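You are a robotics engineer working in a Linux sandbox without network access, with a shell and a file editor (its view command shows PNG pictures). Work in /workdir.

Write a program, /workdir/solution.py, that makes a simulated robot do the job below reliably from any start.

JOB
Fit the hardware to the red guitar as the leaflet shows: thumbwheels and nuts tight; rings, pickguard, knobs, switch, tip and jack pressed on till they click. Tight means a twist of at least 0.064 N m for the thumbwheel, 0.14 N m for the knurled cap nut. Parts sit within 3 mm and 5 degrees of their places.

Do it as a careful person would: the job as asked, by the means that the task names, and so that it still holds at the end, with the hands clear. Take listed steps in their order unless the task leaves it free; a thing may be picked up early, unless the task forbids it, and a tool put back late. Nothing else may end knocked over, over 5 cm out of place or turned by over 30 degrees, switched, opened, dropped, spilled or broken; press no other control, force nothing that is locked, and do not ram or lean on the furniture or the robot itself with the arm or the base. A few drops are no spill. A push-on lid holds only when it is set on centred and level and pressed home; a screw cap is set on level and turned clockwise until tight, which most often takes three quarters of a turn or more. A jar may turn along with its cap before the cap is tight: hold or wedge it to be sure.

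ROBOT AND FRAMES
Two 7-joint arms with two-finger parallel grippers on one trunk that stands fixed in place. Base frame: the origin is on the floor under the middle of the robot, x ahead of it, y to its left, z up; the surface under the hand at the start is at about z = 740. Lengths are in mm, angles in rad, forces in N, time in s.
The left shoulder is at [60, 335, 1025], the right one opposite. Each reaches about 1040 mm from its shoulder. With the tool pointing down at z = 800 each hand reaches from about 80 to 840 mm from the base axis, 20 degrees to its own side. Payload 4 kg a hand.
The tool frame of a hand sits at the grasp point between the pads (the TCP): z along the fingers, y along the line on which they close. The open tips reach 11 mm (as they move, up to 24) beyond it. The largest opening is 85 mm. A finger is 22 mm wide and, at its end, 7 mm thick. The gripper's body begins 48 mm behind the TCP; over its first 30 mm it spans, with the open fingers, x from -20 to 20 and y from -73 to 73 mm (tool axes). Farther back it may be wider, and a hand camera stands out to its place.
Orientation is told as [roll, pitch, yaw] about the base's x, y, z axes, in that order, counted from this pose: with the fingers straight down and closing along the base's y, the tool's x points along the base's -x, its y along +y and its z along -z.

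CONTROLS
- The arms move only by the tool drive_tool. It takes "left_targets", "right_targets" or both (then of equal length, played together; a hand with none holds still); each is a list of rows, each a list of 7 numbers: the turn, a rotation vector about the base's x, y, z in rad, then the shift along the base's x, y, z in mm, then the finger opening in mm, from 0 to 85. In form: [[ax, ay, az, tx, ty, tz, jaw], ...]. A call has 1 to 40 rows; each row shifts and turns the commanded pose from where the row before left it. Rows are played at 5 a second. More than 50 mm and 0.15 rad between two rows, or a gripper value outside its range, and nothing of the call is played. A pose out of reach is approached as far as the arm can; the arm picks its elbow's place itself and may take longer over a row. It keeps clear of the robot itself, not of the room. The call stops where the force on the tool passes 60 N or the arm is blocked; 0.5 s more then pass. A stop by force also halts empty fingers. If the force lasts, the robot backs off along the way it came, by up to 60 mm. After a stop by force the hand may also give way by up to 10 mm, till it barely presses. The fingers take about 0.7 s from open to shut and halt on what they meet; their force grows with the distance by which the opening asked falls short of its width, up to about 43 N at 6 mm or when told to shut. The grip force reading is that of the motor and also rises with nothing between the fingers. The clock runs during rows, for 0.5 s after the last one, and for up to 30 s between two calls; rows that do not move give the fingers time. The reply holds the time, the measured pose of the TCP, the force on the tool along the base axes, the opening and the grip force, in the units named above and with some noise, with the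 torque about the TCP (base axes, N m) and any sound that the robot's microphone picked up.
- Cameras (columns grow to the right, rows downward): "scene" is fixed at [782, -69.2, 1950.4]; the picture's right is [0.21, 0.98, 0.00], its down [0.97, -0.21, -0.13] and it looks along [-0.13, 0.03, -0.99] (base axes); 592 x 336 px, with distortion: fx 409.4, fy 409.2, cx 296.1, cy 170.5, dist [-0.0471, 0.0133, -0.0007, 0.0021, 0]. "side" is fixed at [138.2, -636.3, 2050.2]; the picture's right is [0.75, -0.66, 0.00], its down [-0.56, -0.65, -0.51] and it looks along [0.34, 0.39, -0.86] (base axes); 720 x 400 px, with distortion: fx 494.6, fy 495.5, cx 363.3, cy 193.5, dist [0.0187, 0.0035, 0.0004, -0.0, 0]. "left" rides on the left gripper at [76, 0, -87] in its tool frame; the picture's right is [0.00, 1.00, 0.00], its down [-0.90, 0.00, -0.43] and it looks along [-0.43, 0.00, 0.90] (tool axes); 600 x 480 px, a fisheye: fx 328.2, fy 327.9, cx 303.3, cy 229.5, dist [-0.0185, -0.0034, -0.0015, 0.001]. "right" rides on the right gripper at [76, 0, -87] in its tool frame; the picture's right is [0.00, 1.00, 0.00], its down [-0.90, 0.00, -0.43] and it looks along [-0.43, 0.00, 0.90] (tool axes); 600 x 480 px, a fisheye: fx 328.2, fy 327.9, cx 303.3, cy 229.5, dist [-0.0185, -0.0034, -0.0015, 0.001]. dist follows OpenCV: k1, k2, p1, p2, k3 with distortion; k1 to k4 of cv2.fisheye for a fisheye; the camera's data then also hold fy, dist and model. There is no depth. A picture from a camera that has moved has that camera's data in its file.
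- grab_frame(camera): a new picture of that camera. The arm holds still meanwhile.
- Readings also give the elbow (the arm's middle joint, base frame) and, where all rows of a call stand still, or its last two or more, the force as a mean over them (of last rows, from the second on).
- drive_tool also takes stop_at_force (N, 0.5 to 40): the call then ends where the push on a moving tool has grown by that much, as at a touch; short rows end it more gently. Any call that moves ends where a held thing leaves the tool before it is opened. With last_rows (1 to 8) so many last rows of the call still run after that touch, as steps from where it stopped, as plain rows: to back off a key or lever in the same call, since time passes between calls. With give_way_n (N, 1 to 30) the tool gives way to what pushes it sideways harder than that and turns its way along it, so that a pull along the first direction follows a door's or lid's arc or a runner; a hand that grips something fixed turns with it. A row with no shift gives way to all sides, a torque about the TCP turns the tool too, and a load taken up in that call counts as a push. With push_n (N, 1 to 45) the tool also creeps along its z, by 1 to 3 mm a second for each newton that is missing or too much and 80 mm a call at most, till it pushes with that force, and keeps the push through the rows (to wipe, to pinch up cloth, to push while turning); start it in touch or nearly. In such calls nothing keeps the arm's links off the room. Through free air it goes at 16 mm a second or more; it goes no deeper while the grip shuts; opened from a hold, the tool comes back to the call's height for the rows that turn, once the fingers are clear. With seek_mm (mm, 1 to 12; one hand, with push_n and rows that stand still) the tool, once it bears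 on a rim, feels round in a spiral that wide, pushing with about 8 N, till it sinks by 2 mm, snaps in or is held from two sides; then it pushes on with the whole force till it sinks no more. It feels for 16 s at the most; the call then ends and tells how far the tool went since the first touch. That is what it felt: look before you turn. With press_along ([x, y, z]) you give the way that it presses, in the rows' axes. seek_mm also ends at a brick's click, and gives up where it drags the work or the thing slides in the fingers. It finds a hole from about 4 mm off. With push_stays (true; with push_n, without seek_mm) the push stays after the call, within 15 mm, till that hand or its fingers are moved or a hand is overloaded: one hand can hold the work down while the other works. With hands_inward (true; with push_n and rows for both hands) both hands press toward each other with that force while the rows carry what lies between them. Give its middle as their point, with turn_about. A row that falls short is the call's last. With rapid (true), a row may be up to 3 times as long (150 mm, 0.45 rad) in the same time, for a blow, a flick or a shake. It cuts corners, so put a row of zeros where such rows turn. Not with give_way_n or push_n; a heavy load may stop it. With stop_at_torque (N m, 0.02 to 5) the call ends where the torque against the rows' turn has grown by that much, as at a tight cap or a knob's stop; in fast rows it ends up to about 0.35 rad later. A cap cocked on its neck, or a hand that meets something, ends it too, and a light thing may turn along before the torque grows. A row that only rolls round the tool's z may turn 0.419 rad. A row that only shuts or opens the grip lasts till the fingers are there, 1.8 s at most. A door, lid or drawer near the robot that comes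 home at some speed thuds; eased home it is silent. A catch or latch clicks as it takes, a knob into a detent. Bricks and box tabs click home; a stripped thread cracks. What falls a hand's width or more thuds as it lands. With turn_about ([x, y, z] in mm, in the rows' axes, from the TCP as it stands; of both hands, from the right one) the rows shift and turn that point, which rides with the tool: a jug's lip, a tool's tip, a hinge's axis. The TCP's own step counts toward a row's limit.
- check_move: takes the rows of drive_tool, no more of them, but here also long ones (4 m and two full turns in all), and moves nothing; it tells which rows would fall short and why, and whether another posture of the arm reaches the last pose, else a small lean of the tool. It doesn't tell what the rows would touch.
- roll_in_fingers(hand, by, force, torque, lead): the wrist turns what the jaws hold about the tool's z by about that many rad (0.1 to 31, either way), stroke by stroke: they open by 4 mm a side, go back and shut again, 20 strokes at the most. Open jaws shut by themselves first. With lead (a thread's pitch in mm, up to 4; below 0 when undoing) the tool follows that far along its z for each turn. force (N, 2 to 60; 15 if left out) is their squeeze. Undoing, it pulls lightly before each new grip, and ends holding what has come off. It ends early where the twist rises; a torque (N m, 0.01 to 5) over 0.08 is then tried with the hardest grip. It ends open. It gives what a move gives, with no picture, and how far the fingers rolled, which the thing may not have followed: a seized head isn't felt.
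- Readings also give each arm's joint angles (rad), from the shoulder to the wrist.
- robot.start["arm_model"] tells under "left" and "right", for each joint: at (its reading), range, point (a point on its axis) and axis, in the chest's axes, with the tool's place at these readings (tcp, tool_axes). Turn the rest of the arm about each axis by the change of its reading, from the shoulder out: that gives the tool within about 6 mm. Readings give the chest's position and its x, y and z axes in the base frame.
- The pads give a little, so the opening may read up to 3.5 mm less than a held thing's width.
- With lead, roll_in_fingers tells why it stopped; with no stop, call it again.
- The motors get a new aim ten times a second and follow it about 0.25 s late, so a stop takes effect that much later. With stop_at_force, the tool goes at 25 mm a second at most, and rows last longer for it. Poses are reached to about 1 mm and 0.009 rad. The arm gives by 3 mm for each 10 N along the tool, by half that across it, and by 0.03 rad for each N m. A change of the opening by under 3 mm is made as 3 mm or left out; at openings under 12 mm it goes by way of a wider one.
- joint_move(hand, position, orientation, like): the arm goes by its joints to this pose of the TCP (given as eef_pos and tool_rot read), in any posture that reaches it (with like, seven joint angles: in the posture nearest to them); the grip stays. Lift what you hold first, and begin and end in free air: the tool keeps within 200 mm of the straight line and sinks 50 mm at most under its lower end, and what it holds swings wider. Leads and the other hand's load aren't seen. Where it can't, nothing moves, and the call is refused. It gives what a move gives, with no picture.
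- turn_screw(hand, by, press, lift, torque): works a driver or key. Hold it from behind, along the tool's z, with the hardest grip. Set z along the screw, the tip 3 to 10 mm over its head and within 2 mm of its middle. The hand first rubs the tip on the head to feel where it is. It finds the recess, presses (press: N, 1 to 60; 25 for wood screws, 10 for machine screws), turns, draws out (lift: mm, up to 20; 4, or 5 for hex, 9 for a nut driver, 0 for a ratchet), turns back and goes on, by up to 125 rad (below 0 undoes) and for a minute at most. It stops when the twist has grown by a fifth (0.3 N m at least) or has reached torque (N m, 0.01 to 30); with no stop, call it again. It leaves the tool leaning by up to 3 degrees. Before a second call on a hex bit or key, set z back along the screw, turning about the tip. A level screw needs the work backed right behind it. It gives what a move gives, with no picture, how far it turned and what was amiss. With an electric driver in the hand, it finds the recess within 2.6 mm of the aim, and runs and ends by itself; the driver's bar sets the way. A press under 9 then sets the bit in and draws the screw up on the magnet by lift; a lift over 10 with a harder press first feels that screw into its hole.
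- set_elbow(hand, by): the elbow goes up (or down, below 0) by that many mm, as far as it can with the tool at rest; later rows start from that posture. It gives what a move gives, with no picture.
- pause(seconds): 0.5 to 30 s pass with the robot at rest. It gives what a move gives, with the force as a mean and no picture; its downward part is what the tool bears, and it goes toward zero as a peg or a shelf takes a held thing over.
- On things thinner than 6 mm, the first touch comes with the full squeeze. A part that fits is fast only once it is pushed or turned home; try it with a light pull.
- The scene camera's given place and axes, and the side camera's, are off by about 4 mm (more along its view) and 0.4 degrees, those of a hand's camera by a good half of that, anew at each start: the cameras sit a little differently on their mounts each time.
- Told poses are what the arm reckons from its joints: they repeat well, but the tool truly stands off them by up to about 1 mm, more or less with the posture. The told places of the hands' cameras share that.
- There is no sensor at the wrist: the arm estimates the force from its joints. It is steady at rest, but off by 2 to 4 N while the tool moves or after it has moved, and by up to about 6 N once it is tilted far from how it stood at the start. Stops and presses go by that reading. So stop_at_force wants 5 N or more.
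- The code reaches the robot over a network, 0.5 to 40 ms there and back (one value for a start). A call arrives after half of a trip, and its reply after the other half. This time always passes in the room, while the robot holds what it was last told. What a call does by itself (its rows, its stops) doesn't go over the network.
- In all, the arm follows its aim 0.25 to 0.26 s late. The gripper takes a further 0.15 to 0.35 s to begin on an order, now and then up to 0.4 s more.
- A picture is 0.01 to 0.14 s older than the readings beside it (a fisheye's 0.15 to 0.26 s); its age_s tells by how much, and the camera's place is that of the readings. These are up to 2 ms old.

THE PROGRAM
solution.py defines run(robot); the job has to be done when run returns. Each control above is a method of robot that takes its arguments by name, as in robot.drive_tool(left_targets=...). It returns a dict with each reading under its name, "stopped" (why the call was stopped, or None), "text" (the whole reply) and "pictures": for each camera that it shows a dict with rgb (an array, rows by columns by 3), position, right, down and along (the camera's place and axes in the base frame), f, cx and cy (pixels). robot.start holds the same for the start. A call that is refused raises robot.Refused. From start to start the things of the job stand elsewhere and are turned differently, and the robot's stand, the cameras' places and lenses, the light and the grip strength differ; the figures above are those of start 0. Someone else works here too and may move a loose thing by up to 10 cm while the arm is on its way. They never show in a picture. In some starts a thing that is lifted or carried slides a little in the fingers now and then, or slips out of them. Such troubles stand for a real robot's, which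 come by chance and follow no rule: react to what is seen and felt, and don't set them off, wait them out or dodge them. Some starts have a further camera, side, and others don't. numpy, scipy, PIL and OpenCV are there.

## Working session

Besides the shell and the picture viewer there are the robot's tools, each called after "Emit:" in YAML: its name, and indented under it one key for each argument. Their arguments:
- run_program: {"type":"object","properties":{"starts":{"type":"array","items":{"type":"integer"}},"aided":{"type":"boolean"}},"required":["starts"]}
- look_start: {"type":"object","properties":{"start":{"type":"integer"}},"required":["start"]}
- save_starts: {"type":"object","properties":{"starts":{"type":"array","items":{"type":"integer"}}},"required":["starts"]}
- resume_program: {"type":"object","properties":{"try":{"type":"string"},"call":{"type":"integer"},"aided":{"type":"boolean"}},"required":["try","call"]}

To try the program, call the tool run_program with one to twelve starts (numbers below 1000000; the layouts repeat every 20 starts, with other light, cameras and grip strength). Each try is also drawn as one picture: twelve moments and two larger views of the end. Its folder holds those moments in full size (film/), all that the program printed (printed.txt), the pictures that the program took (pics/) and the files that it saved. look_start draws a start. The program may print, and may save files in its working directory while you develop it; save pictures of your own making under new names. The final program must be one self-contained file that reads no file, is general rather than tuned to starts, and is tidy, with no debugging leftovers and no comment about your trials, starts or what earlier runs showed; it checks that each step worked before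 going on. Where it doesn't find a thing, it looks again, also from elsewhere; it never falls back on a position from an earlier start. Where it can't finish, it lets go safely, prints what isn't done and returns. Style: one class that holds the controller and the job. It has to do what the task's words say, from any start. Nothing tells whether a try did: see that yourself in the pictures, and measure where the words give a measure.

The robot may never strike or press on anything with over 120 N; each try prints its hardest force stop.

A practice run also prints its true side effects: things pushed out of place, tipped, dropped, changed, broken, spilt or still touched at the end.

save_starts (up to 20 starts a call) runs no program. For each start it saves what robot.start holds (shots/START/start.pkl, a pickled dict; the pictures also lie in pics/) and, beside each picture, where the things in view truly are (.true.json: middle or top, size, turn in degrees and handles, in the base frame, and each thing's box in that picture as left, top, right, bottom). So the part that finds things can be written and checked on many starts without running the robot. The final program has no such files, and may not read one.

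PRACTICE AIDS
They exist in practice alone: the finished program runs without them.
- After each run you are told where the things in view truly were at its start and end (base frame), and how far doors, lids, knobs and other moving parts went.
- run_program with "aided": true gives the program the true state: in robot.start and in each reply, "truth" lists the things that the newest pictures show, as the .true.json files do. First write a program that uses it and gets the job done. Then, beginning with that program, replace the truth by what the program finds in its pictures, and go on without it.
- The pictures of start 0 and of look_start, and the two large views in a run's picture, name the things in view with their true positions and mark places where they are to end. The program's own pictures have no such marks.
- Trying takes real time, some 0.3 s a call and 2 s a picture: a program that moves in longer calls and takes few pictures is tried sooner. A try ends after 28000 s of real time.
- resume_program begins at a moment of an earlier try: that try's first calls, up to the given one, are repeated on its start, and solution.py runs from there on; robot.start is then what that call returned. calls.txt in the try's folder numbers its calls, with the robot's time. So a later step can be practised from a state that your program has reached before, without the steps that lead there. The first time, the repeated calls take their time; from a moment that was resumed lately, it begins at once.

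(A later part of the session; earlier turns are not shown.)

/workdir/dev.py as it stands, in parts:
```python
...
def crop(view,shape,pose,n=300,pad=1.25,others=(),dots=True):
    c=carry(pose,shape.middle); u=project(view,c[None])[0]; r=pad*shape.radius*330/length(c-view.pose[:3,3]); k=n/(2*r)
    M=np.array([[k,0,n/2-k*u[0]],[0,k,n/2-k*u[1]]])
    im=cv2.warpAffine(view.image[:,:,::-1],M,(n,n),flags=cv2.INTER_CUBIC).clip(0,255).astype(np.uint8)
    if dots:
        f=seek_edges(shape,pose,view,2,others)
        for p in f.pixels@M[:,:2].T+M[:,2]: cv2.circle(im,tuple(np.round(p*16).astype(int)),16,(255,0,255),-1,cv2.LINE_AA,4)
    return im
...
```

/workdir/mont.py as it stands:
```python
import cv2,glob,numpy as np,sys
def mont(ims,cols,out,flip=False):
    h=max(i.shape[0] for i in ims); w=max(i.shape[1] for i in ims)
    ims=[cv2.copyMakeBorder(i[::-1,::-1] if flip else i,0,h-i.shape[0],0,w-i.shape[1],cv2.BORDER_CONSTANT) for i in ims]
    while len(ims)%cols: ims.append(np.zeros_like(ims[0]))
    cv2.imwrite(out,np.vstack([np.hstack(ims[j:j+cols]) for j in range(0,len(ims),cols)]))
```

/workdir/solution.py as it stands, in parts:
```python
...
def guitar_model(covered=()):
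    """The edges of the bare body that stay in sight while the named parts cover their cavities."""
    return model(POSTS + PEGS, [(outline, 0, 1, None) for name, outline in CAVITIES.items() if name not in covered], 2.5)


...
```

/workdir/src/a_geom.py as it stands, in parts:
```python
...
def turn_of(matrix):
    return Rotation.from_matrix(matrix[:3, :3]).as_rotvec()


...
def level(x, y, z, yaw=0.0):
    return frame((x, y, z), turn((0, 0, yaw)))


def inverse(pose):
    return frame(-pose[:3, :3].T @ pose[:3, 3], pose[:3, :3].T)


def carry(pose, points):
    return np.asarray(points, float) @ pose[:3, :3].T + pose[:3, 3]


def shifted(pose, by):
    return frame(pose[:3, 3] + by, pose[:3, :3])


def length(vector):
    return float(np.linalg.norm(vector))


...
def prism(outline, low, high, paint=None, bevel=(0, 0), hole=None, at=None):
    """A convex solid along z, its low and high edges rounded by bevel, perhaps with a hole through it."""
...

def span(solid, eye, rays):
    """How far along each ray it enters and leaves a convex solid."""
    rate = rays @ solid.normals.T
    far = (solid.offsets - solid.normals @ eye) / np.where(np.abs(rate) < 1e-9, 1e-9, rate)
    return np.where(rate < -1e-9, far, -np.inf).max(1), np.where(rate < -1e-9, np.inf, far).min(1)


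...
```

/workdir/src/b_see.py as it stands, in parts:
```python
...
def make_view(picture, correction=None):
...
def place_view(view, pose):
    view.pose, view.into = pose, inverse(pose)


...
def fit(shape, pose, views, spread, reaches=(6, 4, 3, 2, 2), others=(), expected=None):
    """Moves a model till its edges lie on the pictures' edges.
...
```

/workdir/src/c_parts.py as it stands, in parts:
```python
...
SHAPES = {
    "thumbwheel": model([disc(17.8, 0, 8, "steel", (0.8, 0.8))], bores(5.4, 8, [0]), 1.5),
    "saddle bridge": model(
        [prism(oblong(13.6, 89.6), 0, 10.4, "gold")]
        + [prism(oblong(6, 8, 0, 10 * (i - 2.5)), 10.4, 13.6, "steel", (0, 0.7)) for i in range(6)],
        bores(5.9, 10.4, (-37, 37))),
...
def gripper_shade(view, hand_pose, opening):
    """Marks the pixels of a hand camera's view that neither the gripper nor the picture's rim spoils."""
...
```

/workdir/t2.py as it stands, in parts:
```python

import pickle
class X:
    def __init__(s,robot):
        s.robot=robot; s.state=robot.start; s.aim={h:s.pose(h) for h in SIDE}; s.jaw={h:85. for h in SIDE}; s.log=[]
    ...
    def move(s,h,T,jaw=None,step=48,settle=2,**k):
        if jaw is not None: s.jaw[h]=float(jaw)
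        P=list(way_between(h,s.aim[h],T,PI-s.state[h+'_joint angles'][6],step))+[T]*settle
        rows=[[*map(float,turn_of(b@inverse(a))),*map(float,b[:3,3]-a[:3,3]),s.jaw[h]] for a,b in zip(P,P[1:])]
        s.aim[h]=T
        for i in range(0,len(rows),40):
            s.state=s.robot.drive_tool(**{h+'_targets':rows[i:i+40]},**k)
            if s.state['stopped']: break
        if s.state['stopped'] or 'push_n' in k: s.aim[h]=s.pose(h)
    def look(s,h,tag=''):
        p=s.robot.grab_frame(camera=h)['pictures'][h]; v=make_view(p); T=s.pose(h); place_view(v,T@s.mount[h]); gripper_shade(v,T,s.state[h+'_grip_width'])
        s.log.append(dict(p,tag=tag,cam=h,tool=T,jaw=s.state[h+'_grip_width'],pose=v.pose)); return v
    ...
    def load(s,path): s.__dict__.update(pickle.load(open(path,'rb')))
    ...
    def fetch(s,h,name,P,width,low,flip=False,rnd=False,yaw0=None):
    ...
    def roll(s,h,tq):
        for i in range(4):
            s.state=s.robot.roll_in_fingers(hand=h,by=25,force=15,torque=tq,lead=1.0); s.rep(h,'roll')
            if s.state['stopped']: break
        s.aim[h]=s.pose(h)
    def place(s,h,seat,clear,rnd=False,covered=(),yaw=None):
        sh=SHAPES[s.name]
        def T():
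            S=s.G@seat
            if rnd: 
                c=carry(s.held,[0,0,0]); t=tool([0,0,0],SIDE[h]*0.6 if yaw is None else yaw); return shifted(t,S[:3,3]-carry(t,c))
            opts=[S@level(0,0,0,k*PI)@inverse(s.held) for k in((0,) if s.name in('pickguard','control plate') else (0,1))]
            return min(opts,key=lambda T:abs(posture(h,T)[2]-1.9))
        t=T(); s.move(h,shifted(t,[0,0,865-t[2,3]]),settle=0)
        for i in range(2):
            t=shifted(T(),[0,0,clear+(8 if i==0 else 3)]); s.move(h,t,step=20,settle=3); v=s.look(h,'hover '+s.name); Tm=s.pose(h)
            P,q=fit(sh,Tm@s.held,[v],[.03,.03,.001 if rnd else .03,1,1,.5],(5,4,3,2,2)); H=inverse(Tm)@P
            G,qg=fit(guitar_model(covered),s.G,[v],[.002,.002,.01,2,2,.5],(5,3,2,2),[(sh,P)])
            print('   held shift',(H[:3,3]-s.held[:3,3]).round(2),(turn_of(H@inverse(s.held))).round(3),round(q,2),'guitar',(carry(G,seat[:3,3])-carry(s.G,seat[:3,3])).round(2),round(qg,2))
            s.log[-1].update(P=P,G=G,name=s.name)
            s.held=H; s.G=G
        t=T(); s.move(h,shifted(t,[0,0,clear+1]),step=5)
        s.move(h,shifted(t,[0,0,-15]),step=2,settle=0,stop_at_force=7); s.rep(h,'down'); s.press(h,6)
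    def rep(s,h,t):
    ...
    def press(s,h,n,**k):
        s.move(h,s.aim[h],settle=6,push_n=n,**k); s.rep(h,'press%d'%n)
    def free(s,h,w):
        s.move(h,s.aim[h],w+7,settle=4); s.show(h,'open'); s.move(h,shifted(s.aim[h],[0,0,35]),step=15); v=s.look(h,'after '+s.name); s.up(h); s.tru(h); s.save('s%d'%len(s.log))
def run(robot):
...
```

View /workdir/v/a.png

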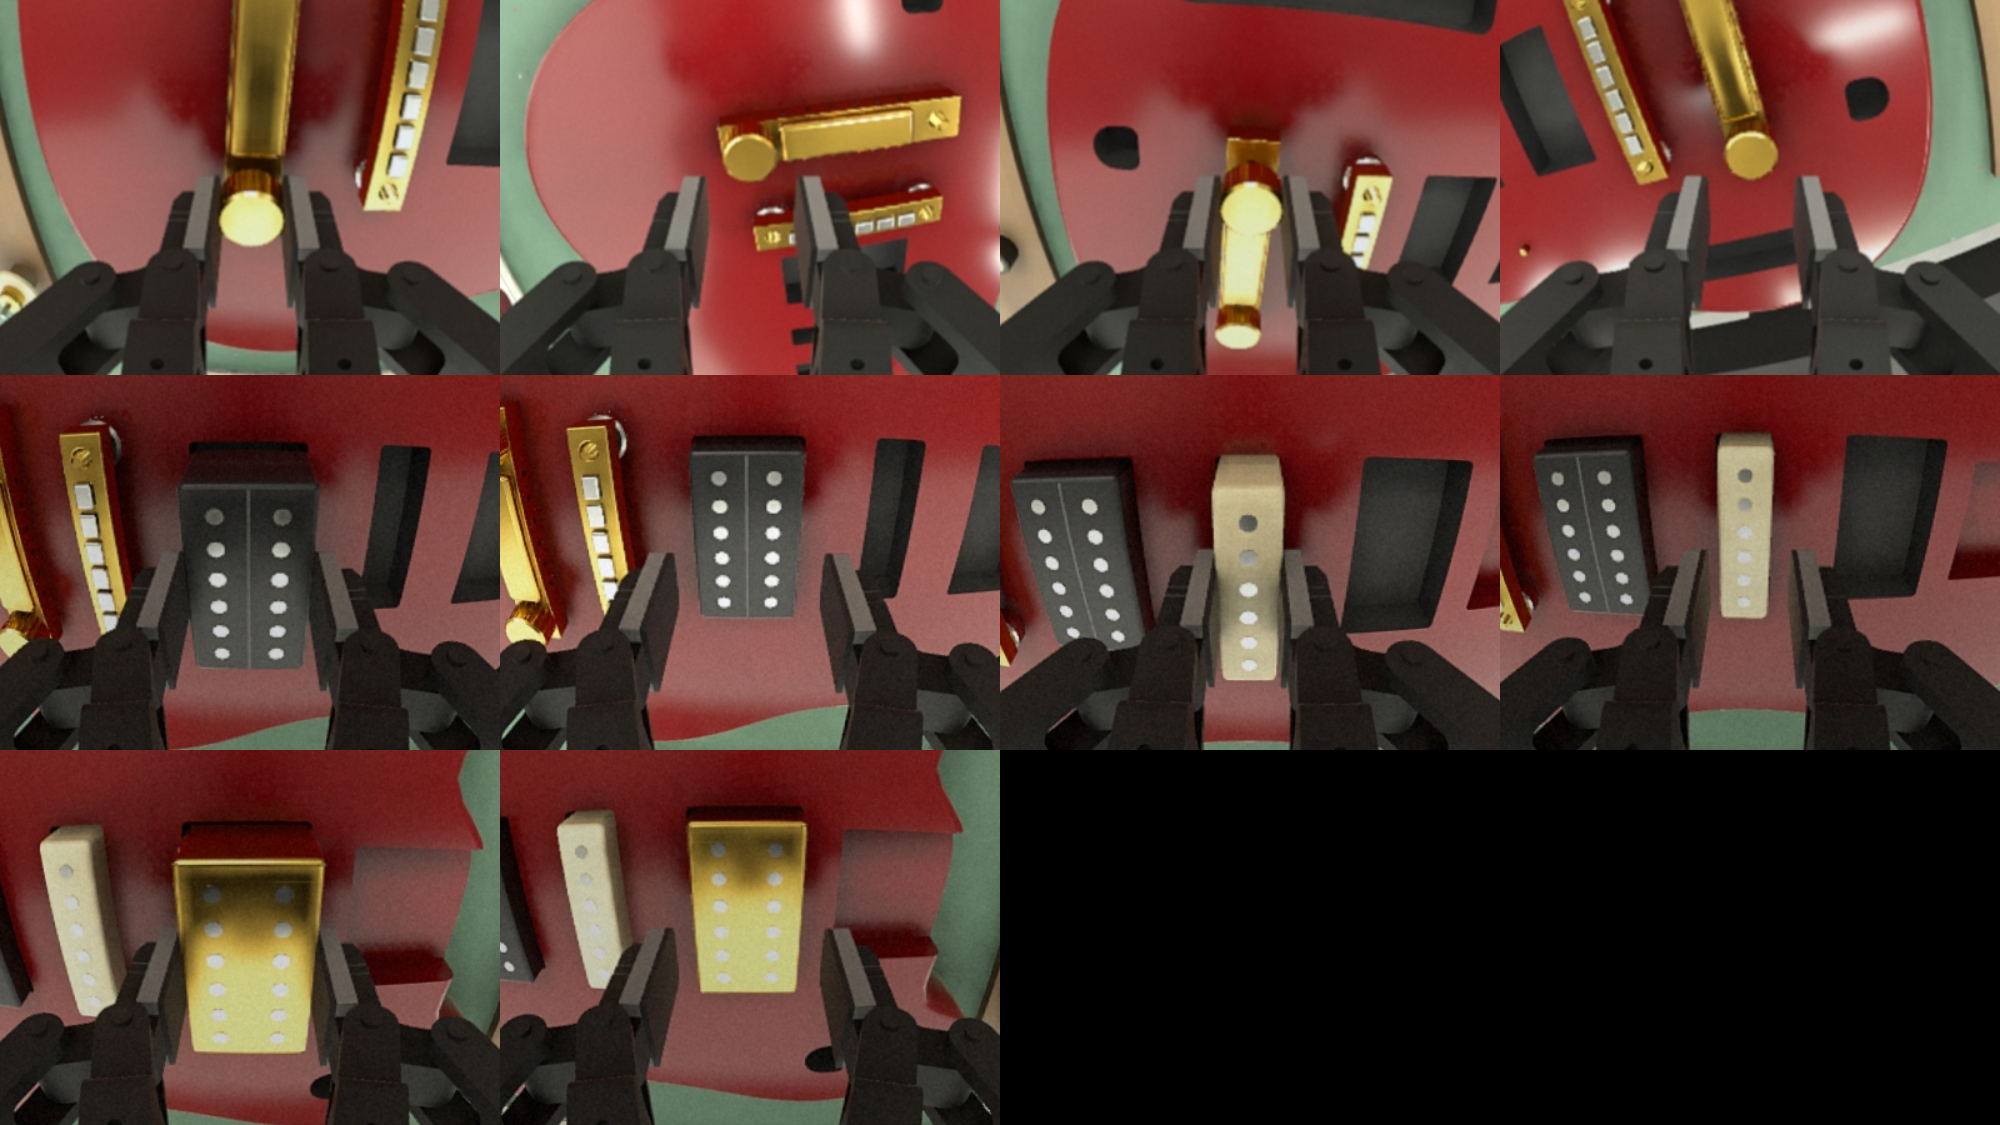

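```bash
cd /workdir && cat > cal6.py <<'EOF'
from dev import *
log=pickle.load(open('runs/014_start13/log.pkl','rb'))
def view(l):
    v=make_view(l); place_view(v,l['pose']); gripper_shade(v,l['tool'],l['jaw']); return v
ims=[]
for i in (9,10,13,14,17,18):
    l=log[i]; v=view(l); sh=SHAPES[l['name']]
    for dz in (0,-4):
        P,q=fit(sh,shifted(l['P'],[0,0,dz]),[v],[.1,.1,.05,5,5,5],(6,5,4,3,2,2,2))
        print(i,l['name'],(P[:3,3]-l['P'][:3,3]).round(2),turn_of(P@inverse(l['P'])).round(3),round(q,2), 'in guitar',(inverse(l['G'])@P)[:3,3].round(1),turn_of(inverse(l['G'])@P).round(3))
    ims.append(crop(v,sh,P,450,1.1))
mont(ims,3,'v/a.png')
EOF
python cal6.py
```

```text
9 twin-coil pickup [ 0.07 -0.09 -0.09] [-0.003 -0.    -0.001] 0.69 in guitar [20.2  1.4  8.5] [ 0.014 -0.004 -3.138]
9 twin-coil pickup [ 0.13 -0.12 -0.15] [-0.004 -0.001 -0.001] 0.69 in guitar [20.2  1.5  8.5] [ 1.500e-02 -3.000e-03 -3.138e+00]
10 twin-coil pickup [ 0.19  0.02 -0.19] [ 0.001 -0.002 -0.   ] 0.67 in guitar [19.5  1.   2.8] [-0.008  0.008 -3.139]
10 twin-coil pickup [-4.01 -0.02 -0.5 ] [ 0.001  0.101 -0.008] 0.31 in guitar [19.8 -3.2  2.5] [-2.000e-03  1.530e-01  3.132e+00]
13 slim pickup [-0.6   0.22  0.58] [0.006 0.006 0.001] 0.79 in guitar [-38.7  -0.6   1.8] [-0.018 -0.007 -3.131]
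13 slim pickup [-0.5   0.22  0.48] [0.006 0.005 0.001] 0.79 in guitar [-38.8  -0.5   1.7] [-0.018 -0.006 -3.131]
14 slim pickup [-0.38  0.03  0.41] [0.    0.003 0.   ] 0.77 in guitar [-35.3  -1.4  -4. ] [-0.018 -0.015 -3.14 ]
14 slim pickup [-2.62 -0.61 -1.76] [-0.014  0.079 -0.007] 0.41 in guitar [-34.5  -3.5  -6.2] [-0.012  0.132  3.132]
17 covered pickup [-0.03 -0.01  0.05] [-0.  0. -0.] 0.62 in guitar [-91.8   1.4   2. ] [-1.400e-02  1.000e-03 -3.136e+00]
17 covered pickup [-2.4   0.05 -1.74] [-0.012 -0.027 -0.003] 0.28 in guitar [-91.6  -1.    0.2] [ 2.000e-03  4.400e-02 -3.138e+00]
18 covered pickup [-1.37  0.28  0.94] [0.007 0.02  0.   ] 0.55 in guitar [-91.   -0.8  -2.1] [-0.02  -0.05  -3.139]
18 covered pickup [-1.35  0.27  0.91] [ 0.007  0.02  -0.   ] 0.55 in guitar [-91.   -0.8  -2.1] [-0.019 -0.05  -3.139]
```

View /workdir/v/a.png

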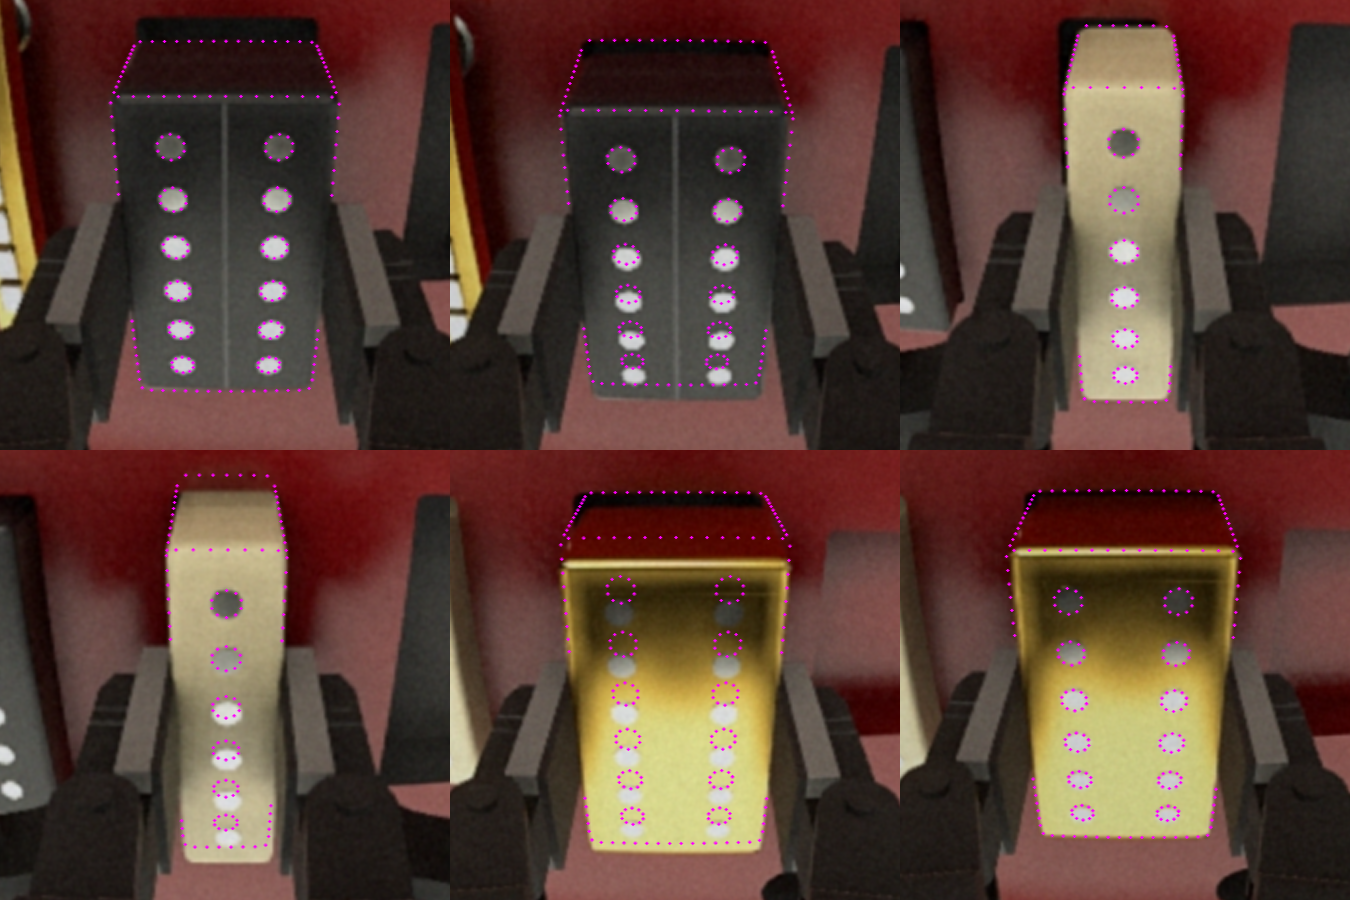

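```bash
cd /workdir
python - <<'EOF'
s=open('src/a_geom.py').read()
s=s.replace('''def span(solid, eye, rays):''','''def joined(placed):
    """One model made of several, each given with its pose."""
    def moved(solid, pose):
        return prism(solid.outline, solid.low, solid.high, solid.paint, solid.bevel,
                     solid.hole and solid.hole.outline, pose @ solid.at)

    edges = []
    for shape, pose in placed:
        rows = shape.edges.copy()
        rows[:, :12] = (rows[:, :12].reshape(-1, 3) @ pose[:3, :3].T).reshape(-1, 12)
        rows[:, :3] += pose[:3, 3]
        edges.append(rows)
    corners = np.vstack([carry(pose, shape.corners) for shape, pose in placed])
    middle = (corners.min(0) + corners.max(0)) / 2
    return SimpleNamespace(
        solids=[moved(s, pose) for shape, pose in placed for s in shape.solids], edges=np.vstack(edges),
        corners=corners, middle=middle, radius=np.linalg.norm(corners - middle, axis=1).max(),
        marks=[moved(s, pose) for shape, pose in placed for s in shape.marks])


def span(solid, eye, rays):''')
open('src/a_geom.py','w').write(s)
s=open('t2.py').read()
s=s.replace("""        if s.state['stopped'] or 'push_n' in k: s.aim[h]=s.pose(h)
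""","""        if s.state['stopped'] or 'push_n' in k: s.aim[h]=s.pose(h)
        elif settle>=2 and length(s.pose(h)[:3,3]-T[:3,3])>1.3 and length(s.state[h+'_contact_force'])<5: s.aim[h]=s.pose(h)
""")
s=s.replace("G,qg=fit(guitar_model(covered),","G,qg=fit(joined([(guitar_model(covered),np.eye(4))]+[(SHAPES[n],p) for n,p in INST]),")
s=s.replace("import pickle\n","import pickle\nINST=[('thumbwheel',level(70,37,0)),('thumbwheel',level(70,-37,0)),('saddle bridge',level(70,0,8)),('tailpiece bar',level(116,0,0)),('cap nut',level(116,41,12)),('cap nut',level(116,-41,12)),('twin-coil pickup',level(20,0,-18)),('slim pickup',level(-35,0,-18)),('covered pickup',level(-90,0,-18))]\n",1)
s=s.replace("        s.move(h,s.aim[h],w+7,settle=4)","        s.move(h,shifted(s.aim[h],[0,0,max(0,0.3*s.state[h+'_contact_force'][2])]),settle=1); s.move(h,s.aim[h],w+7,settle=4)")
s=s.replace("s.move(h,shifted(t,[0,0,-15]),step=2","s.move(h,shifted(t,[0,0,-8]),step=2")
s=s.replace("for k in((0,) if s.name in('pickguard','control plate') else (0,1))]","for k in((0,) if s.name in('pickguard','control plate') else (0,1))]")
open('t2.py','w').write(s)
EOF
cat > t3.py <<'EOF'
def job(s,park,r):
    s.load('/workdir/runs/014_start13/s20.pkl'); h='left'; cov=['twin-coil pickup','slim pickup','covered pickup']
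    s.move(h,s.aim[h],settle=3); s.aim[h]=s.pose(h)
    for P,x in ((level(527.1,582.1,740,r(106.1)),20),(level(454,392,748,r(-90)),-90)):
        s.fetch(h,'pickup ring',P,47,1.5); s.place(h,level(x,0,0),12.5,covered=cov)
        for n in (12,18,26,35): s.press(h,n)
        s.free(h,47); INST.append(('pickup ring',level(x,0,0)))
    s.fetch(h,'pickguard',level(726.1,366,740,r(-154.8)),50,5); s.place(h,level(-72.5,-77,0),7,covered=cov)
    for n in (12,18,26,35): s.press(h,n)
    s.free(h,50)
EOF
cat src/[a-d]*.py t2.py t3.py > solution.py
```

```text
(no output)
```

Emit:
resume_program:
  try: "014_start13"
  call: 246
  aided: true

```text
start 13: the program ran to its end; ended at 956 s after 79 calls; force stops 0; side effects: none; picture: runs/015_start13/film.png
truly, at the start (base frame, mm): painted guitar middle [448.0, 55.0, 773.0], turned -94.0 degrees; covered pickup middle [410.0, 488.0, 763.0], turned -176.0 degrees; twin-coil pickup middle [360.0, 602.0, 755.0], turned -92.0 degrees; slim pickup middle [329.0, 348.0, 763.0], turned 127.0 degrees; control plate middle [511.0, 318.0, 764.0], turned 0.0 degrees; saddle bridge middle [415.0, -223.0, 755.0], turned -108.0 degrees; tailpiece bar middle [683.0, -281.0, 748.0], turned -62.0 degrees; pickup ring middle [527.0, 583.0, 744.0], turned 106.0 degrees; pickup ring middle [454.0, 392.0, 752.0], turned -90.0 degrees; control knob middle [439.0, -285.0, 756.0], turned -90.0 degrees; control knob middle [380.0, -449.0, 748.0], turned 31.0 degrees; control knob middle [489.0, -227.0, 756.0], turned -90.0 degrees; pickguard middle [724.0, 374.0, 746.0], turned -155.0 degrees; thumbwheel middle [473.0, -450.0, 744.0], turned 76.0 degrees; knurled cap nut middle [551.0, -296.0, 755.0], turned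 -90.0 degrees; thumbwheel middle [320.0, -242.0, 752.0], turned 129.0 degrees
truly, at the end (base frame, mm): painted guitar middle [447.0, 55.0, 773.0], turned -94.0 degrees; covered pickup middle [452.0, 142.0, 781.0], turned 86.0 degrees; twin-coil pickup middle [446.0, 31.0, 781.0], turned 86.0 degrees; slim pickup middle [449.0, 87.0, 781.0], turned 85.0 degrees; control plate middle [511.0, 318.0, 764.0], turned 0.0 degrees; saddle bridge middle [442.0, -19.0, 799.0], turned -94.0 degrees; tailpiece bar middle [438.0, -63.0, 792.0], turned 86.0 degrees; pickup ring middle [445.0, 32.0, 788.0], turned -94.0 degrees; pickup ring middle [452.0, 142.0, 788.0], turned -94.0 degrees; control knob middle [439.0, -285.0, 756.0], turned -90.0 degrees; control knob middle [380.0, -449.0, 748.0], turned 31.0 degrees; control knob middle [489.0, -227.0, 756.0], turned -90.0 degrees; pickguard middle [367.0, 131.0, 790.0], turned -93.0 degrees; thumbwheel middle [478.0, -20.0, 788.0], turned 117.0 degrees; knurled cap nut middle [397.0, -61.0, 803.0], turned -76.0 degrees; thumbwheel middle [404.0, -15.0, 788.0], turned 159.0 degrees
pickup ring at [526.6 581.9 740. ] 0.63
   grip 857.1 F [0.0, -1.1, -0.8] w 47.3 
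   held shift [-0.38 -0.53  0.5 ] [-0.001 -0.002 -0.004] 0.68 guitar [ 0.06 -0.35  0.95] 0.5
   held shift [-0.06 -0.02  0.12] [ 0. -0.  0.] 0.68 guitar [-0.17  0.06  0.16] 0.5
   down[19.5, 0.5, 0.4] 870.3 F [1.1, -2.1, 0.8] w 46.8 {'stopped': 'stopped in row 10 (left h'}
   press6[19.7, 0.6, 0.3] 872.3 F [0.0, -1.1, 6.2] w 46.8 
   press12[19.9, 0.7, 0.2] 874.2 F [-1.2, 0.2, 12.3] w 46.8 
   press18[20.4, 0.9, 0.2] 876.1 F [-2.5, 1.4, 18.0] w 46.8 
   press26[19.7, 0.2, -1.2] 878.0 F [-4.6, 4.5, 26.9] w 46.8 {'heard': 'snap'}
   press35[19.6, 0.6, -3.1] 879.9 F [-6.2, 6.4, 34.0] w 46.8 
   open 883.0 F [1.7, -1.5, 0.5] w 54.0 
      truth [19.4  0.2  3.7] -94.0 0 [784.0, 792.0]
pickup ring at [454.  391.5 748. ] 0.63
   grip 896.8 F [0.4, -2.5, -1.0] w 46.8 
   held shift [-0.09  0.65  0.55] [0.    0.001 0.003] 0.67 guitar [ 0.12  0.84 -0.11] 0.54
   held shift [-0.06  0.01  0.13] [ 0.    -0.002  0.   ] 0.67 guitar [-0.12 -0.27 -0.27] 0.55
   down[-89.7, -0.1, 0.1] 906.3 F [0.1, -0.7, 1.4] w 46.8 {'stopped': 'stopped in row 10 (left h'}
   press6[-89.6, 0.2, -0.0] 908.2 F [-1.0, 0.1, 5.4] w 46.8 
   press12[-89.6, 0.5, -0.2] 910.1 F [-0.5, 0.1, 13.1] w 46.8 
   press18[-89.2, 0.7, -0.2] 912.0 F [-1.9, 1.1, 19.1] w 46.8 
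   press26[-89.7, 0.2, -1.3] 914.0 F [-2.9, 1.2, 26.8] w 46.8 {'heard': 'snap'}
   press35[-89.7, 0.4, -2.7] 915.9 F [-6.0, 3.0, 34.9] w 46.8 
   open 919.2 F [-0.8, -1.2, 0.8] w 54.0 
      truth [20.   0.4  3.8] -94.0 0 [784.0, 792.0]
      truth [-90.3  -0.3   3.3] -94.0 0 [784.0, 792.0]
pickguard at [726.2 366.  740. ] 0.84
   grip 931.4 F [-0.6, -2.6, -1.5] w 50.1 
   held shift [ 0.29  0.12 -0.08] [ 0.006 -0.    -0.   ] 0.77 guitar [-0.52 -0.22 -0.35] 0.54
   held shift [-0.03 -0.05  0.  ] [ 0.004 -0.002 -0.001] 0.78 guitar [ 0.38  0.11 -0.18] 0.55
   down[-72.7, -77.0, 1.6] 940.9 F [0.3, -2.1, 0.6] w 50.1 {'stopped': 'stopped in row 6 (left ha'}
   press6[-72.6, -76.9, 1.4] 942.9 F [-0.7, -2.7, 4.6] w 50.1 
   press12[-72.5, -76.8, 1.1] 944.8 F [-2.1, -1.5, 11.1] w 50.1 
   press18[-72.3, -76.8, 1.3] 946.7 F [-1.5, -0.4, 17.9] w 50.1 
   press26[-72.2, -77.4, 0.2] 948.6 F [-4.6, -0.2, 25.3] w 50.1 {'heard': 'snap'}
   press35[-72.1, -77.5, -0.0] 950.6 F [-5.8, 1.2, 34.6] w 50.1 
   open 953.8 F [1.5, -1.7, -1.3] w 57.7 
      truth [-73.5 -84.2   5.9] -93.0 0 [784.0, 796.0]
```

```bash
cd /workdir; head -24 runs/015_start13/printed.txt | cut -c1-220; ls runs/015_start13; tail -1 runs/015_start13/calls.txt
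```

```text
pickup ring at [526.6 581.9 740. ] 0.63
   grip 857.1 F [0.0, -1.1, -0.8] w 47.3 
   held shift [-0.38 -0.53  0.5 ] [-0.001 -0.002 -0.004] 0.68 guitar [ 0.06 -0.35  0.95] 0.5
   held shift [-0.06 -0.02  0.12] [ 0. -0.  0.] 0.68 guitar [-0.17  0.06  0.16] 0.5
   down[19.5, 0.5, 0.4] 870.3 F [1.1, -2.1, 0.8] w 46.8 {'stopped': 'stopped in row 10 (left h'}
   press6[19.7, 0.6, 0.3] 872.3 F [0.0, -1.1, 6.2] w 46.8 
   press12[19.9, 0.7, 0.2] 874.2 F [-1.2, 0.2, 12.3] w 46.8 
   press18[20.4, 0.9, 0.2] 876.1 F [-2.5, 1.4, 18.0] w 46.8 
   press26[19.7, 0.2, -1.2] 878.0 F [-4.6, 4.5, 26.9] w 46.8 {'heard': 'snap'}
   press35[19.6, 0.6, -3.1] 879.9 F [-6.2, 6.4, 34.0] w 46.8 
   open 883.0 F [1.7, -1.5, 0.5] w 54.0 
      truth [19.4  0.2  3.7] -94.0 0 [784.0, 792.0]
pickup ring at [454.  391.5 748. ] 0.63
   grip 896.8 F [0.4, -2.5, -1.0] w 46.8 
   held shift [-0.09  0.65  0.55] [0.    0.001 0.003] 0.67 guitar [ 0.12  0.84 -0.11] 0.54
   held shift [-0.06  0.01  0.13] [ 0.    -0.002  0.   ] 0.67 guitar [-0.12 -0.27 -0.27] 0.55
   down[-89.7, -0.1, 0.1] 906.3 F [0.1, -0.7, 1.4] w 46.8 {'stopped': 'stopped in row 10 (left h'}
   press6[-89.6, 0.2, -0.0] 908.2 F [-1.0, 0.1, 5.4] w 46.8 
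   press12[-89.6, 0.5, -0.2] 910.1 F [-0.5, 0.1, 13.1] w 46.8 
   press18[-89.2, 0.7, -0.2] 912.0 F [-1.9, 1.1, 19.1] w 46.8 
   press26[-89.7, 0.2, -1.3] 914.0 F [-2.9, 1.2, 26.8] w 46.8 {'heard': 'snap'}
   press35[-89.7, 0.4, -2.7] 915.9 F [-6.0, 3.0, 34.9] w 46.8 
   open 919.2 F [-0.8, -1.2, 0.8] w 54.0 
      truth [20.   0.4  3.8] -94.0 0 [784.0, 792.0]
calls.txt
film
film.png
log.pkl
pics
printed.txt
s12.pkl
s4.pkl
s8.pkl
solution.py
325 956.1 s drive_tool
```

```bash
cd /workdir
cat > t3.py <<'EOF'
def job(s,park,r):
    s.load('/workdir/runs/015_start13/s12.pkl'); h='left'; cov=['twin-coil pickup','slim pickup','covered pickup']
    INST.extend([('pickup ring',level(20,0,0)),('pickup ring',level(-90,0,0)),('pickguard',level(-72.5,-77,0))])
    def click():
        for n in (10,14,18,22,26,30,35):
            s.press(h,n)
            if s.state.get('heard'): break
    s.move(h,s.aim[h],settle=3); s.aim[h]=s.pose(h)
    s.fetch(h,'control plate',level(511.1,317.7,748,0),32,14); s.place(h,level(88,-111,-16.5),17,covered=cov); s.free(h,32)
    cov.append('control plate'); INST.append(('control plate',level(88,-111,-16.5)))
    s.move(h,park[h]); h='right'
    for P,x in ((level(379.8,-449.8,740),38),(level(439,-285,748),88),(level(489,-227,748),138)):
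        s.fetch(h,'control knob',P,22,5,rnd=True); s.place(h,level(x,-111,5),11.5,rnd=True,yaw=0.0,covered=cov); click(); s.free(h,22)
    s.fetch(h,'jack',level(489.9,-368.2,748),17,19.5,rnd=True); s.place(h,level(170,-40,-16),16.5,rnd=True,yaw=0.0,covered=cov); click(); s.free(h,17)
    s.fetch(h,'switch',level(581.8,-213.9,748),16,20.2,rnd=True); s.place(h,level(-130,92,-16),16.5,rnd=True,yaw=0.0,covered=cov); click(); s.free(h,16)
EOF
cat src/[a-d]*.py t2.py t3.py > solution.py
```

```text
(no output)
```

Emit:
resume_program:
  try: "015_start13"
  call: 325
  aided: true

```text
start 13: the program ran to its end; ended at 1169 s after 152 calls; force stops 0; side effects: none; picture: runs/016_start13/film.png
truly, at the start (base frame, mm): painted guitar middle [448.0, 55.0, 773.0], turned -94.0 degrees; covered pickup middle [410.0, 488.0, 763.0], turned -176.0 degrees; twin-coil pickup middle [360.0, 602.0, 755.0], turned -92.0 degrees; slim pickup middle [329.0, 348.0, 763.0], turned 127.0 degrees; control plate middle [511.0, 318.0, 764.0], turned 0.0 degrees; saddle bridge middle [415.0, -223.0, 755.0], turned -108.0 degrees; tailpiece bar middle [683.0, -281.0, 748.0], turned -62.0 degrees; pickup ring middle [527.0, 583.0, 744.0], turned 106.0 degrees; pickup ring middle [454.0, 392.0, 752.0], turned -90.0 degrees; control knob middle [439.0, -285.0, 756.0], turned -90.0 degrees; control knob middle [380.0, -449.0, 748.0], turned 31.0 degrees; control knob middle [489.0, -227.0, 756.0], turned -90.0 degrees; pickguard middle [724.0, 374.0, 746.0], turned -155.0 degrees; thumbwheel middle [473.0, -450.0, 744.0], turned 76.0 degrees; knurled cap nut middle [551.0, -296.0, 755.0], turned -90.0 degrees; thumbwheel middle [320.0, -242.0, 752.0],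 turned 129.0 degrees
truly, at the end (base frame, mm): painted guitar middle [447.0, 55.0, 773.0], turned -94.0 degrees; covered pickup middle [452.0, 142.0, 781.0], turned 86.0 degrees; twin-coil pickup middle [446.0, 31.0, 781.0], turned 86.0 degrees; slim pickup middle [449.0, 87.0, 781.0], turned 85.0 degrees; control plate middle [330.0, -29.0, 787.0], turned -94.0 degrees; saddle bridge middle [442.0, -18.0, 799.0], turned -94.0 degrees; tailpiece bar middle [438.0, -63.0, 792.0], turned 86.0 degrees; pickup ring middle [445.0, 32.0, 788.0], turned -94.0 degrees; pickup ring middle [453.0, 142.0, 788.0], turned -94.0 degrees; control knob middle [330.0, -29.0, 801.0], turned -56.0 degrees; control knob middle [334.0, 21.0, 801.0], turned 66.0 degrees; control knob middle [327.0, -79.0, 801.0], turned -61.0 degrees; pickguard middle [367.0, 131.0, 790.0], turned -93.0 degrees; thumbwheel middle [478.0, -20.0, 788.0], turned 117.0 degrees; knurled cap nut middle [397.0, -61.0, 803.0], turned -76.0 degrees; thumbwheel middle [405.0, -15.0, 788.0], turned 159.0 degrees
5] -56.0 0 [792.0, 809.0]
      truth [  37.  -110.8   16.3] 66.0 0 [792.0, 809.0]
control knob at [ 489.2 -227.   748. ] 0.74
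   grip 1075.8 F [-0.9, 0.1, -0.5] w 21.6 
   held shift [ 0.1  -0.9  -0.08] [ 0.001 -0.007  0.   ] 0.71 guitar [ 0.34  0.33 -0.22] 0.48
   held shift [ 0.05 -0.06 -0.12] [ 0.001 -0.003  0.   ] 0.65 guitar [ 0.11  0.13 -0.16] 0.46
   down[138.2, -110.7, 19.1] 1083.6 F [-0.3, -0.1, -2.5] w 21.6 {'stopped': 'stopped in row 3 (right h'}
   press6[138.1, -110.7, 19.1] 1085.5 F [-1.6, -1.9, 7.4] w 21.6 
   press10[138.1, -110.6, 19.1] 1087.5 F [-1.9, -2.4, 10.0] w 21.6 
   press14[138.0, -110.6, 19.0] 1089.4 F [-2.6, -3.3, 14.9] w 21.6 
   press18[137.4, -111.1, 11.5] 1091.3 F [-1.6, -0.2, 5.0] w 21.6 
   press22[137.3, -111.0, 11.0] 1093.2 F [-3.5, -2.6, 21.8] w 21.6 
   press26[137.4, -111.7, 4.0] 1095.1 F [-5.6, -5.2, 25.4] w 21.6 {'heard': 'snap'}
   open 1098.4 F [-1.9, -0.4, 0.2] w 29.1 
      truth [  87.7 -112.3   16.9] -56.0 0 [792.0, 809.0]
      truth [  37.5 -111.2   16.8] 66.0 0 [792.0, 809.0]
      truth [ 137.7 -112.4   17. ] -61.0 0 [792.0, 809.0]
jack at [ 490.4 -368.1  748. ] 0.66
   grip 1112.1 F [-0.5, -0.8, -0.1] w 15.7 
   held shift [-0.29 -0.27 -0.11] [-0.    -0.018 -0.   ] 0.56 guitar [-1.96  0.27  0.01] 0.49
   held shift [-0.16 -0.07 -0.09] [ 0.002 -0.008 -0.   ] 0.56 guitar [ 0.17 -0.05  0.12] 0.49
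   down[169.9, -39.8, -14.7] 1121.6 F [-1.9, 0.9, 0.4] w 15.7 {'stopped': 'stopped in row 11 (right '}
   press6[169.7, -39.6, -14.8] 1123.5 F [-2.6, -0.3, 6.8] w 15.7 
   press10[169.5, -39.7, -14.9] 1125.4 F [-3.1, -0.7, 9.5] w 15.7 
   press14[169.5, -39.6, -15.0] 1127.3 F [-4.1, -0.2, 13.7] w 15.7 
   press18[169.7, -40.3, -15.9] 1129.3 F [-5.9, -3.2, 17.0] w 15.7 {'heard': 'snap'}
   open 1132.5 F [-1.0, -0.5, -1.3] w 24.1 
switch at [ 582.  -213.8  748. ] 0.71
   grip 1144.5 F [0.3, -1.4, -1.0] w 15.7 
   held shift [0.03 0.25 0.04] [ 0.004  0.007 -0.   ] 0.6 guitar [-0.28  0.51 -0.25] 0.58
   held shift [-0.08 -0.04 -0.01] [ 0.002 -0.003  0.   ] 0.6 guitar [ 0.03 -0.65 -0.31] 0.56
   down[-130.1, 92.3, -14.4] 1155.4 F [-1.4, -1.6, -2.0] w 15.7 {'stopped': 'stopped in row 12 (right '}
   press6[-130.7, 92.2, -14.6] 1157.3 F [-3.2, -3.9, 5.7] w 15.7 
   press10[-130.8, 92.3, -14.7] 1159.3 F [-4.3, -5.1, 9.5] w 15.7 
   press14[-130.7, 92.5, -14.8] 1161.2 F [-5.3, -5.1, 13.1] w 15.7 
   press18[-130.0, 92.0, -16.0] 1163.1 F [-6.7, -7.1, 17.7] w 15.7 {'heard': 'snap'}
   open 1166.6 F [-1.0, -1.3, -0.8] w 23.2
```

```bash
cd /workdir; head -44 runs/016_start13/printed.txt | cut -c1-160; ls runs/016_start13; tail -1 runs/016_start13/calls.txt
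```

```text
control plate at [510.9 317.7 748. ] 0.65
   grip 967.7 F [1.2, -0.8, -0.1] w 31.9 
   held shift [-0.07 -0.18  0.02] [-0.    -0.002 -0.   ] 0.62 guitar [-0.56 -0.34  0.07] 0.56
   held shift [ 0.07 -0.    0.02] [-0.001  0.002  0.001] 0.64 guitar [ 0.18 -0.25 -0.05] 0.56
   down[89.1, -110.6, -3.6] 981.8 F [0.5, -2.5, -2.1] w 31.9 {'stopped': 'stopped in row 6 (left ha'}
   press6[87.7, -110.7, -6.0] 983.7 F [-0.7, 1.6, 3.8] w 31.9 
   open 987.0 F [0.5, -2.5, -1.8] w 39.2 
      truth [  86.9 -110.4    2.8] -94.0 0 [770.0, 803.0]
control knob at [ 380.2 -449.9  740. ] 0.77
   grip 1003.6 F [-1.5, -0.7, 1.0] w 21.6 
   held shift [ 0.1   0.49 -0.05] [-0.005 -0.01  -0.   ] 0.75 guitar [ 0.77 -0.21  0.21] 0.59
   held shift [-0.01  0.05 -0.11] [-0.003 -0.004 -0.   ] 0.72 guitar [ 0.3  -0.04  0.17] 0.58
   down[37.0, -111.0, 9.1] 1021.3 F [-0.7, -0.1, -0.1] w 21.6 {'stopped': 'stopped in row 7 (right h'}
   press6[37.3, -111.0, 9.0] 1023.2 F [-0.2, 0.7, 3.3] w 21.6 
   press10[37.0, -110.8, 8.9] 1025.2 F [-1.4, -0.3, 8.5] w 21.6 
   press14[37.0, -110.8, 8.8] 1027.1 F [-2.2, -1.6, 14.6] w 21.6 
   press18[37.1, -110.8, 7.5] 1029.0 F [-1.9, -4.4, 18.6] w 21.6 {'heard': 'snap'}
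   open 1032.3 F [0.3, 1.2, -2.3] w 29.1 
      truth [  37.6 -110.8   16.3] 66.0 0 [792.0, 809.0]
control knob at [ 439.3 -284.9  748. ] 0.74
   grip 1044.8 F [-0.1, -1.8, -0.5] w 21.6 
   held shift [-0.04 -0.39 -0.13] [-0.003 -0.011 -0.   ] 0.74 guitar [-0.26 -0.4   0.02] 0.54
   held shift [ 0.03 -0.01 -0.13] [-0.    -0.005  0.   ] 0.67 guitar [ 0.23 -0.15 -0.05] 0.53
   down[87.8, -111.4, 17.3] 1052.9 F [-1.8, 0.3, -3.0] w 21.6 {'stopped': 'stopped in row 3 (right h'}
   press6[87.6, -111.4, 8.9] 1054.8 F [-3.2, -0.2, 5.3] w 21.6 
   press10[87.5, -111.4, 8.8] 1056.8 F [-3.7, -1.0, 9.6] w 21.6 
   press14[87.4, -111.3, 8.7] 1058.7 F [-2.9, -1.6, 13.9] w 21.6 
   press18[87.0, -111.3, 8.0] 1060.6 F [-3.9, -2.1, 16.6] w 21.6 {'heard': 'snap'}
   open 1063.6 F [-0.9, -1.3, -1.0] w 28.3 
      truth [  87.2 -111.9   16.5] -56.0 0 [792.0, 809.0]
      truth [  37.  -110.8   16.3] 66.0 0 [792.0, 809.0]
control knob at [ 489.2 -227.   748. ] 0.74
   grip 1075.8 F [-0.9, 0.1, -0.5] w 21.6 
   held shift [ 0.1  -0.9  -0.08] [ 0.001 -0.007  0.   ] 0.71 guitar [ 0.34  0.33 -0.22] 0.48
   held shift [ 0.05 -0.06 -0.12] [ 0.001 -0.003  0.   ] 0.65 guitar [ 0.11  0.13 -0.16] 0.46
   down[138.2, -110.7, 19.1] 1083.6 F [-0.3, -0.1, -2.5] w 21.6 {'stopped': 'stopped in row 3 (right h'}
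   press6[138.1, -110.7, 19.1] 1085.5 F [-1.6, -1.9, 7.4] w 21.6 
   press10[138.1, -110.6, 19.1] 1087.5 F [-1.9, -2.4, 10.0] w 21.6 
   press14[138.0, -110.6, 19.0] 1089.4 F [-2.6, -3.3, 14.9] w 21.6 
   press18[137.4, -111.1, 11.5] 1091.3 F [-1.6, -0.2, 5.0] w 21.6 
   press22[137.3, -111.0, 11.0] 1093.2 F [-3.5, -2.6, 21.8] w 21.6 
   press26[137.4, -111.7, 4.0] 1095.1 F [-5.6, -5.2, 25.4] w 21.6 {'heard': 'snap'}
   open 1098.4 F [-1.9, -0.4, 0.2] w 29.1 
      truth [  87.7 -112.3   16.9] -56.0 0 [792.0, 809.0]
calls.txt
film
film.png
log.pkl
pics
printed.txt
s12.pkl
s16.pkl
s20.pkl
s24.pkl
s4.pkl
s8.pkl
solution.py
477 1168.9 s drive_tool
```

```bash
cd /workdir
cat > cal6.py <<'EOF'
from dev import *
log=pickle.load(open('runs/016_start13/log.pkl','rb'))
def view(l):
    v=make_view(l); place_view(v,l['pose']); gripper_shade(v,l['tool'],l['jaw']); return v
print([(i,l['tag']) for i,l in enumerate(log)])
ims=[cv2.resize(log[i]['rgb'][40:400,60:540,::-1],None,fx=1.35,fy=1.35) for i in (2,3,6,15,18,22)]
mont(ims,3,'v/a.png')
G=log[6]['G']; sh=SHAPES['control plate']
P,q=fit(sh,G@level(87.5,-111,-14),[view(log[i]) for i in (5,6)],[.01,.01,.02,2,2,2],(6,4,3,2,2)); print((inverse(G)@P)[:3,3],q)
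G=log[2]['G']
P,q=fit(sh,G@level(87.5,-111,-14),[view(log[i]) for i in (3,)],[.01,.01,.02,2,2,2],(6,4,3,2,2)); print((inverse(G)@P)[:3,3],q)
EOF
python cal6.py
```

```text
[(0, 'control plate'), (1, 'hover control plate'), (2, 'hover control plate'), (3, 'after control plate'), (4, 'control knob'), (5, 'hover control knob'), (6, 'hover control knob'), (7, 'after control knob'), (8, 'control knob'), (9, 'hover control knob'), (10, 'hover control knob'), (11, 'after control knob'), (12, 'control knob'), (13, 'hover control knob'), (14, 'hover control knob'), (15, 'after control knob'), (16, 'jack'), (17, 'hover jack'), (18, 'hover jack'), (19, 'after jack'), (20, 'switch'), (21, 'hover switch'), (22, 'hover switch'), (23, 'after switch')]
[  86.94566525 -111.71847883  -15.02167439] 0.5410486251450705
[  87.84429618 -110.94816356  -14.20622075] 0.691555132655183
```

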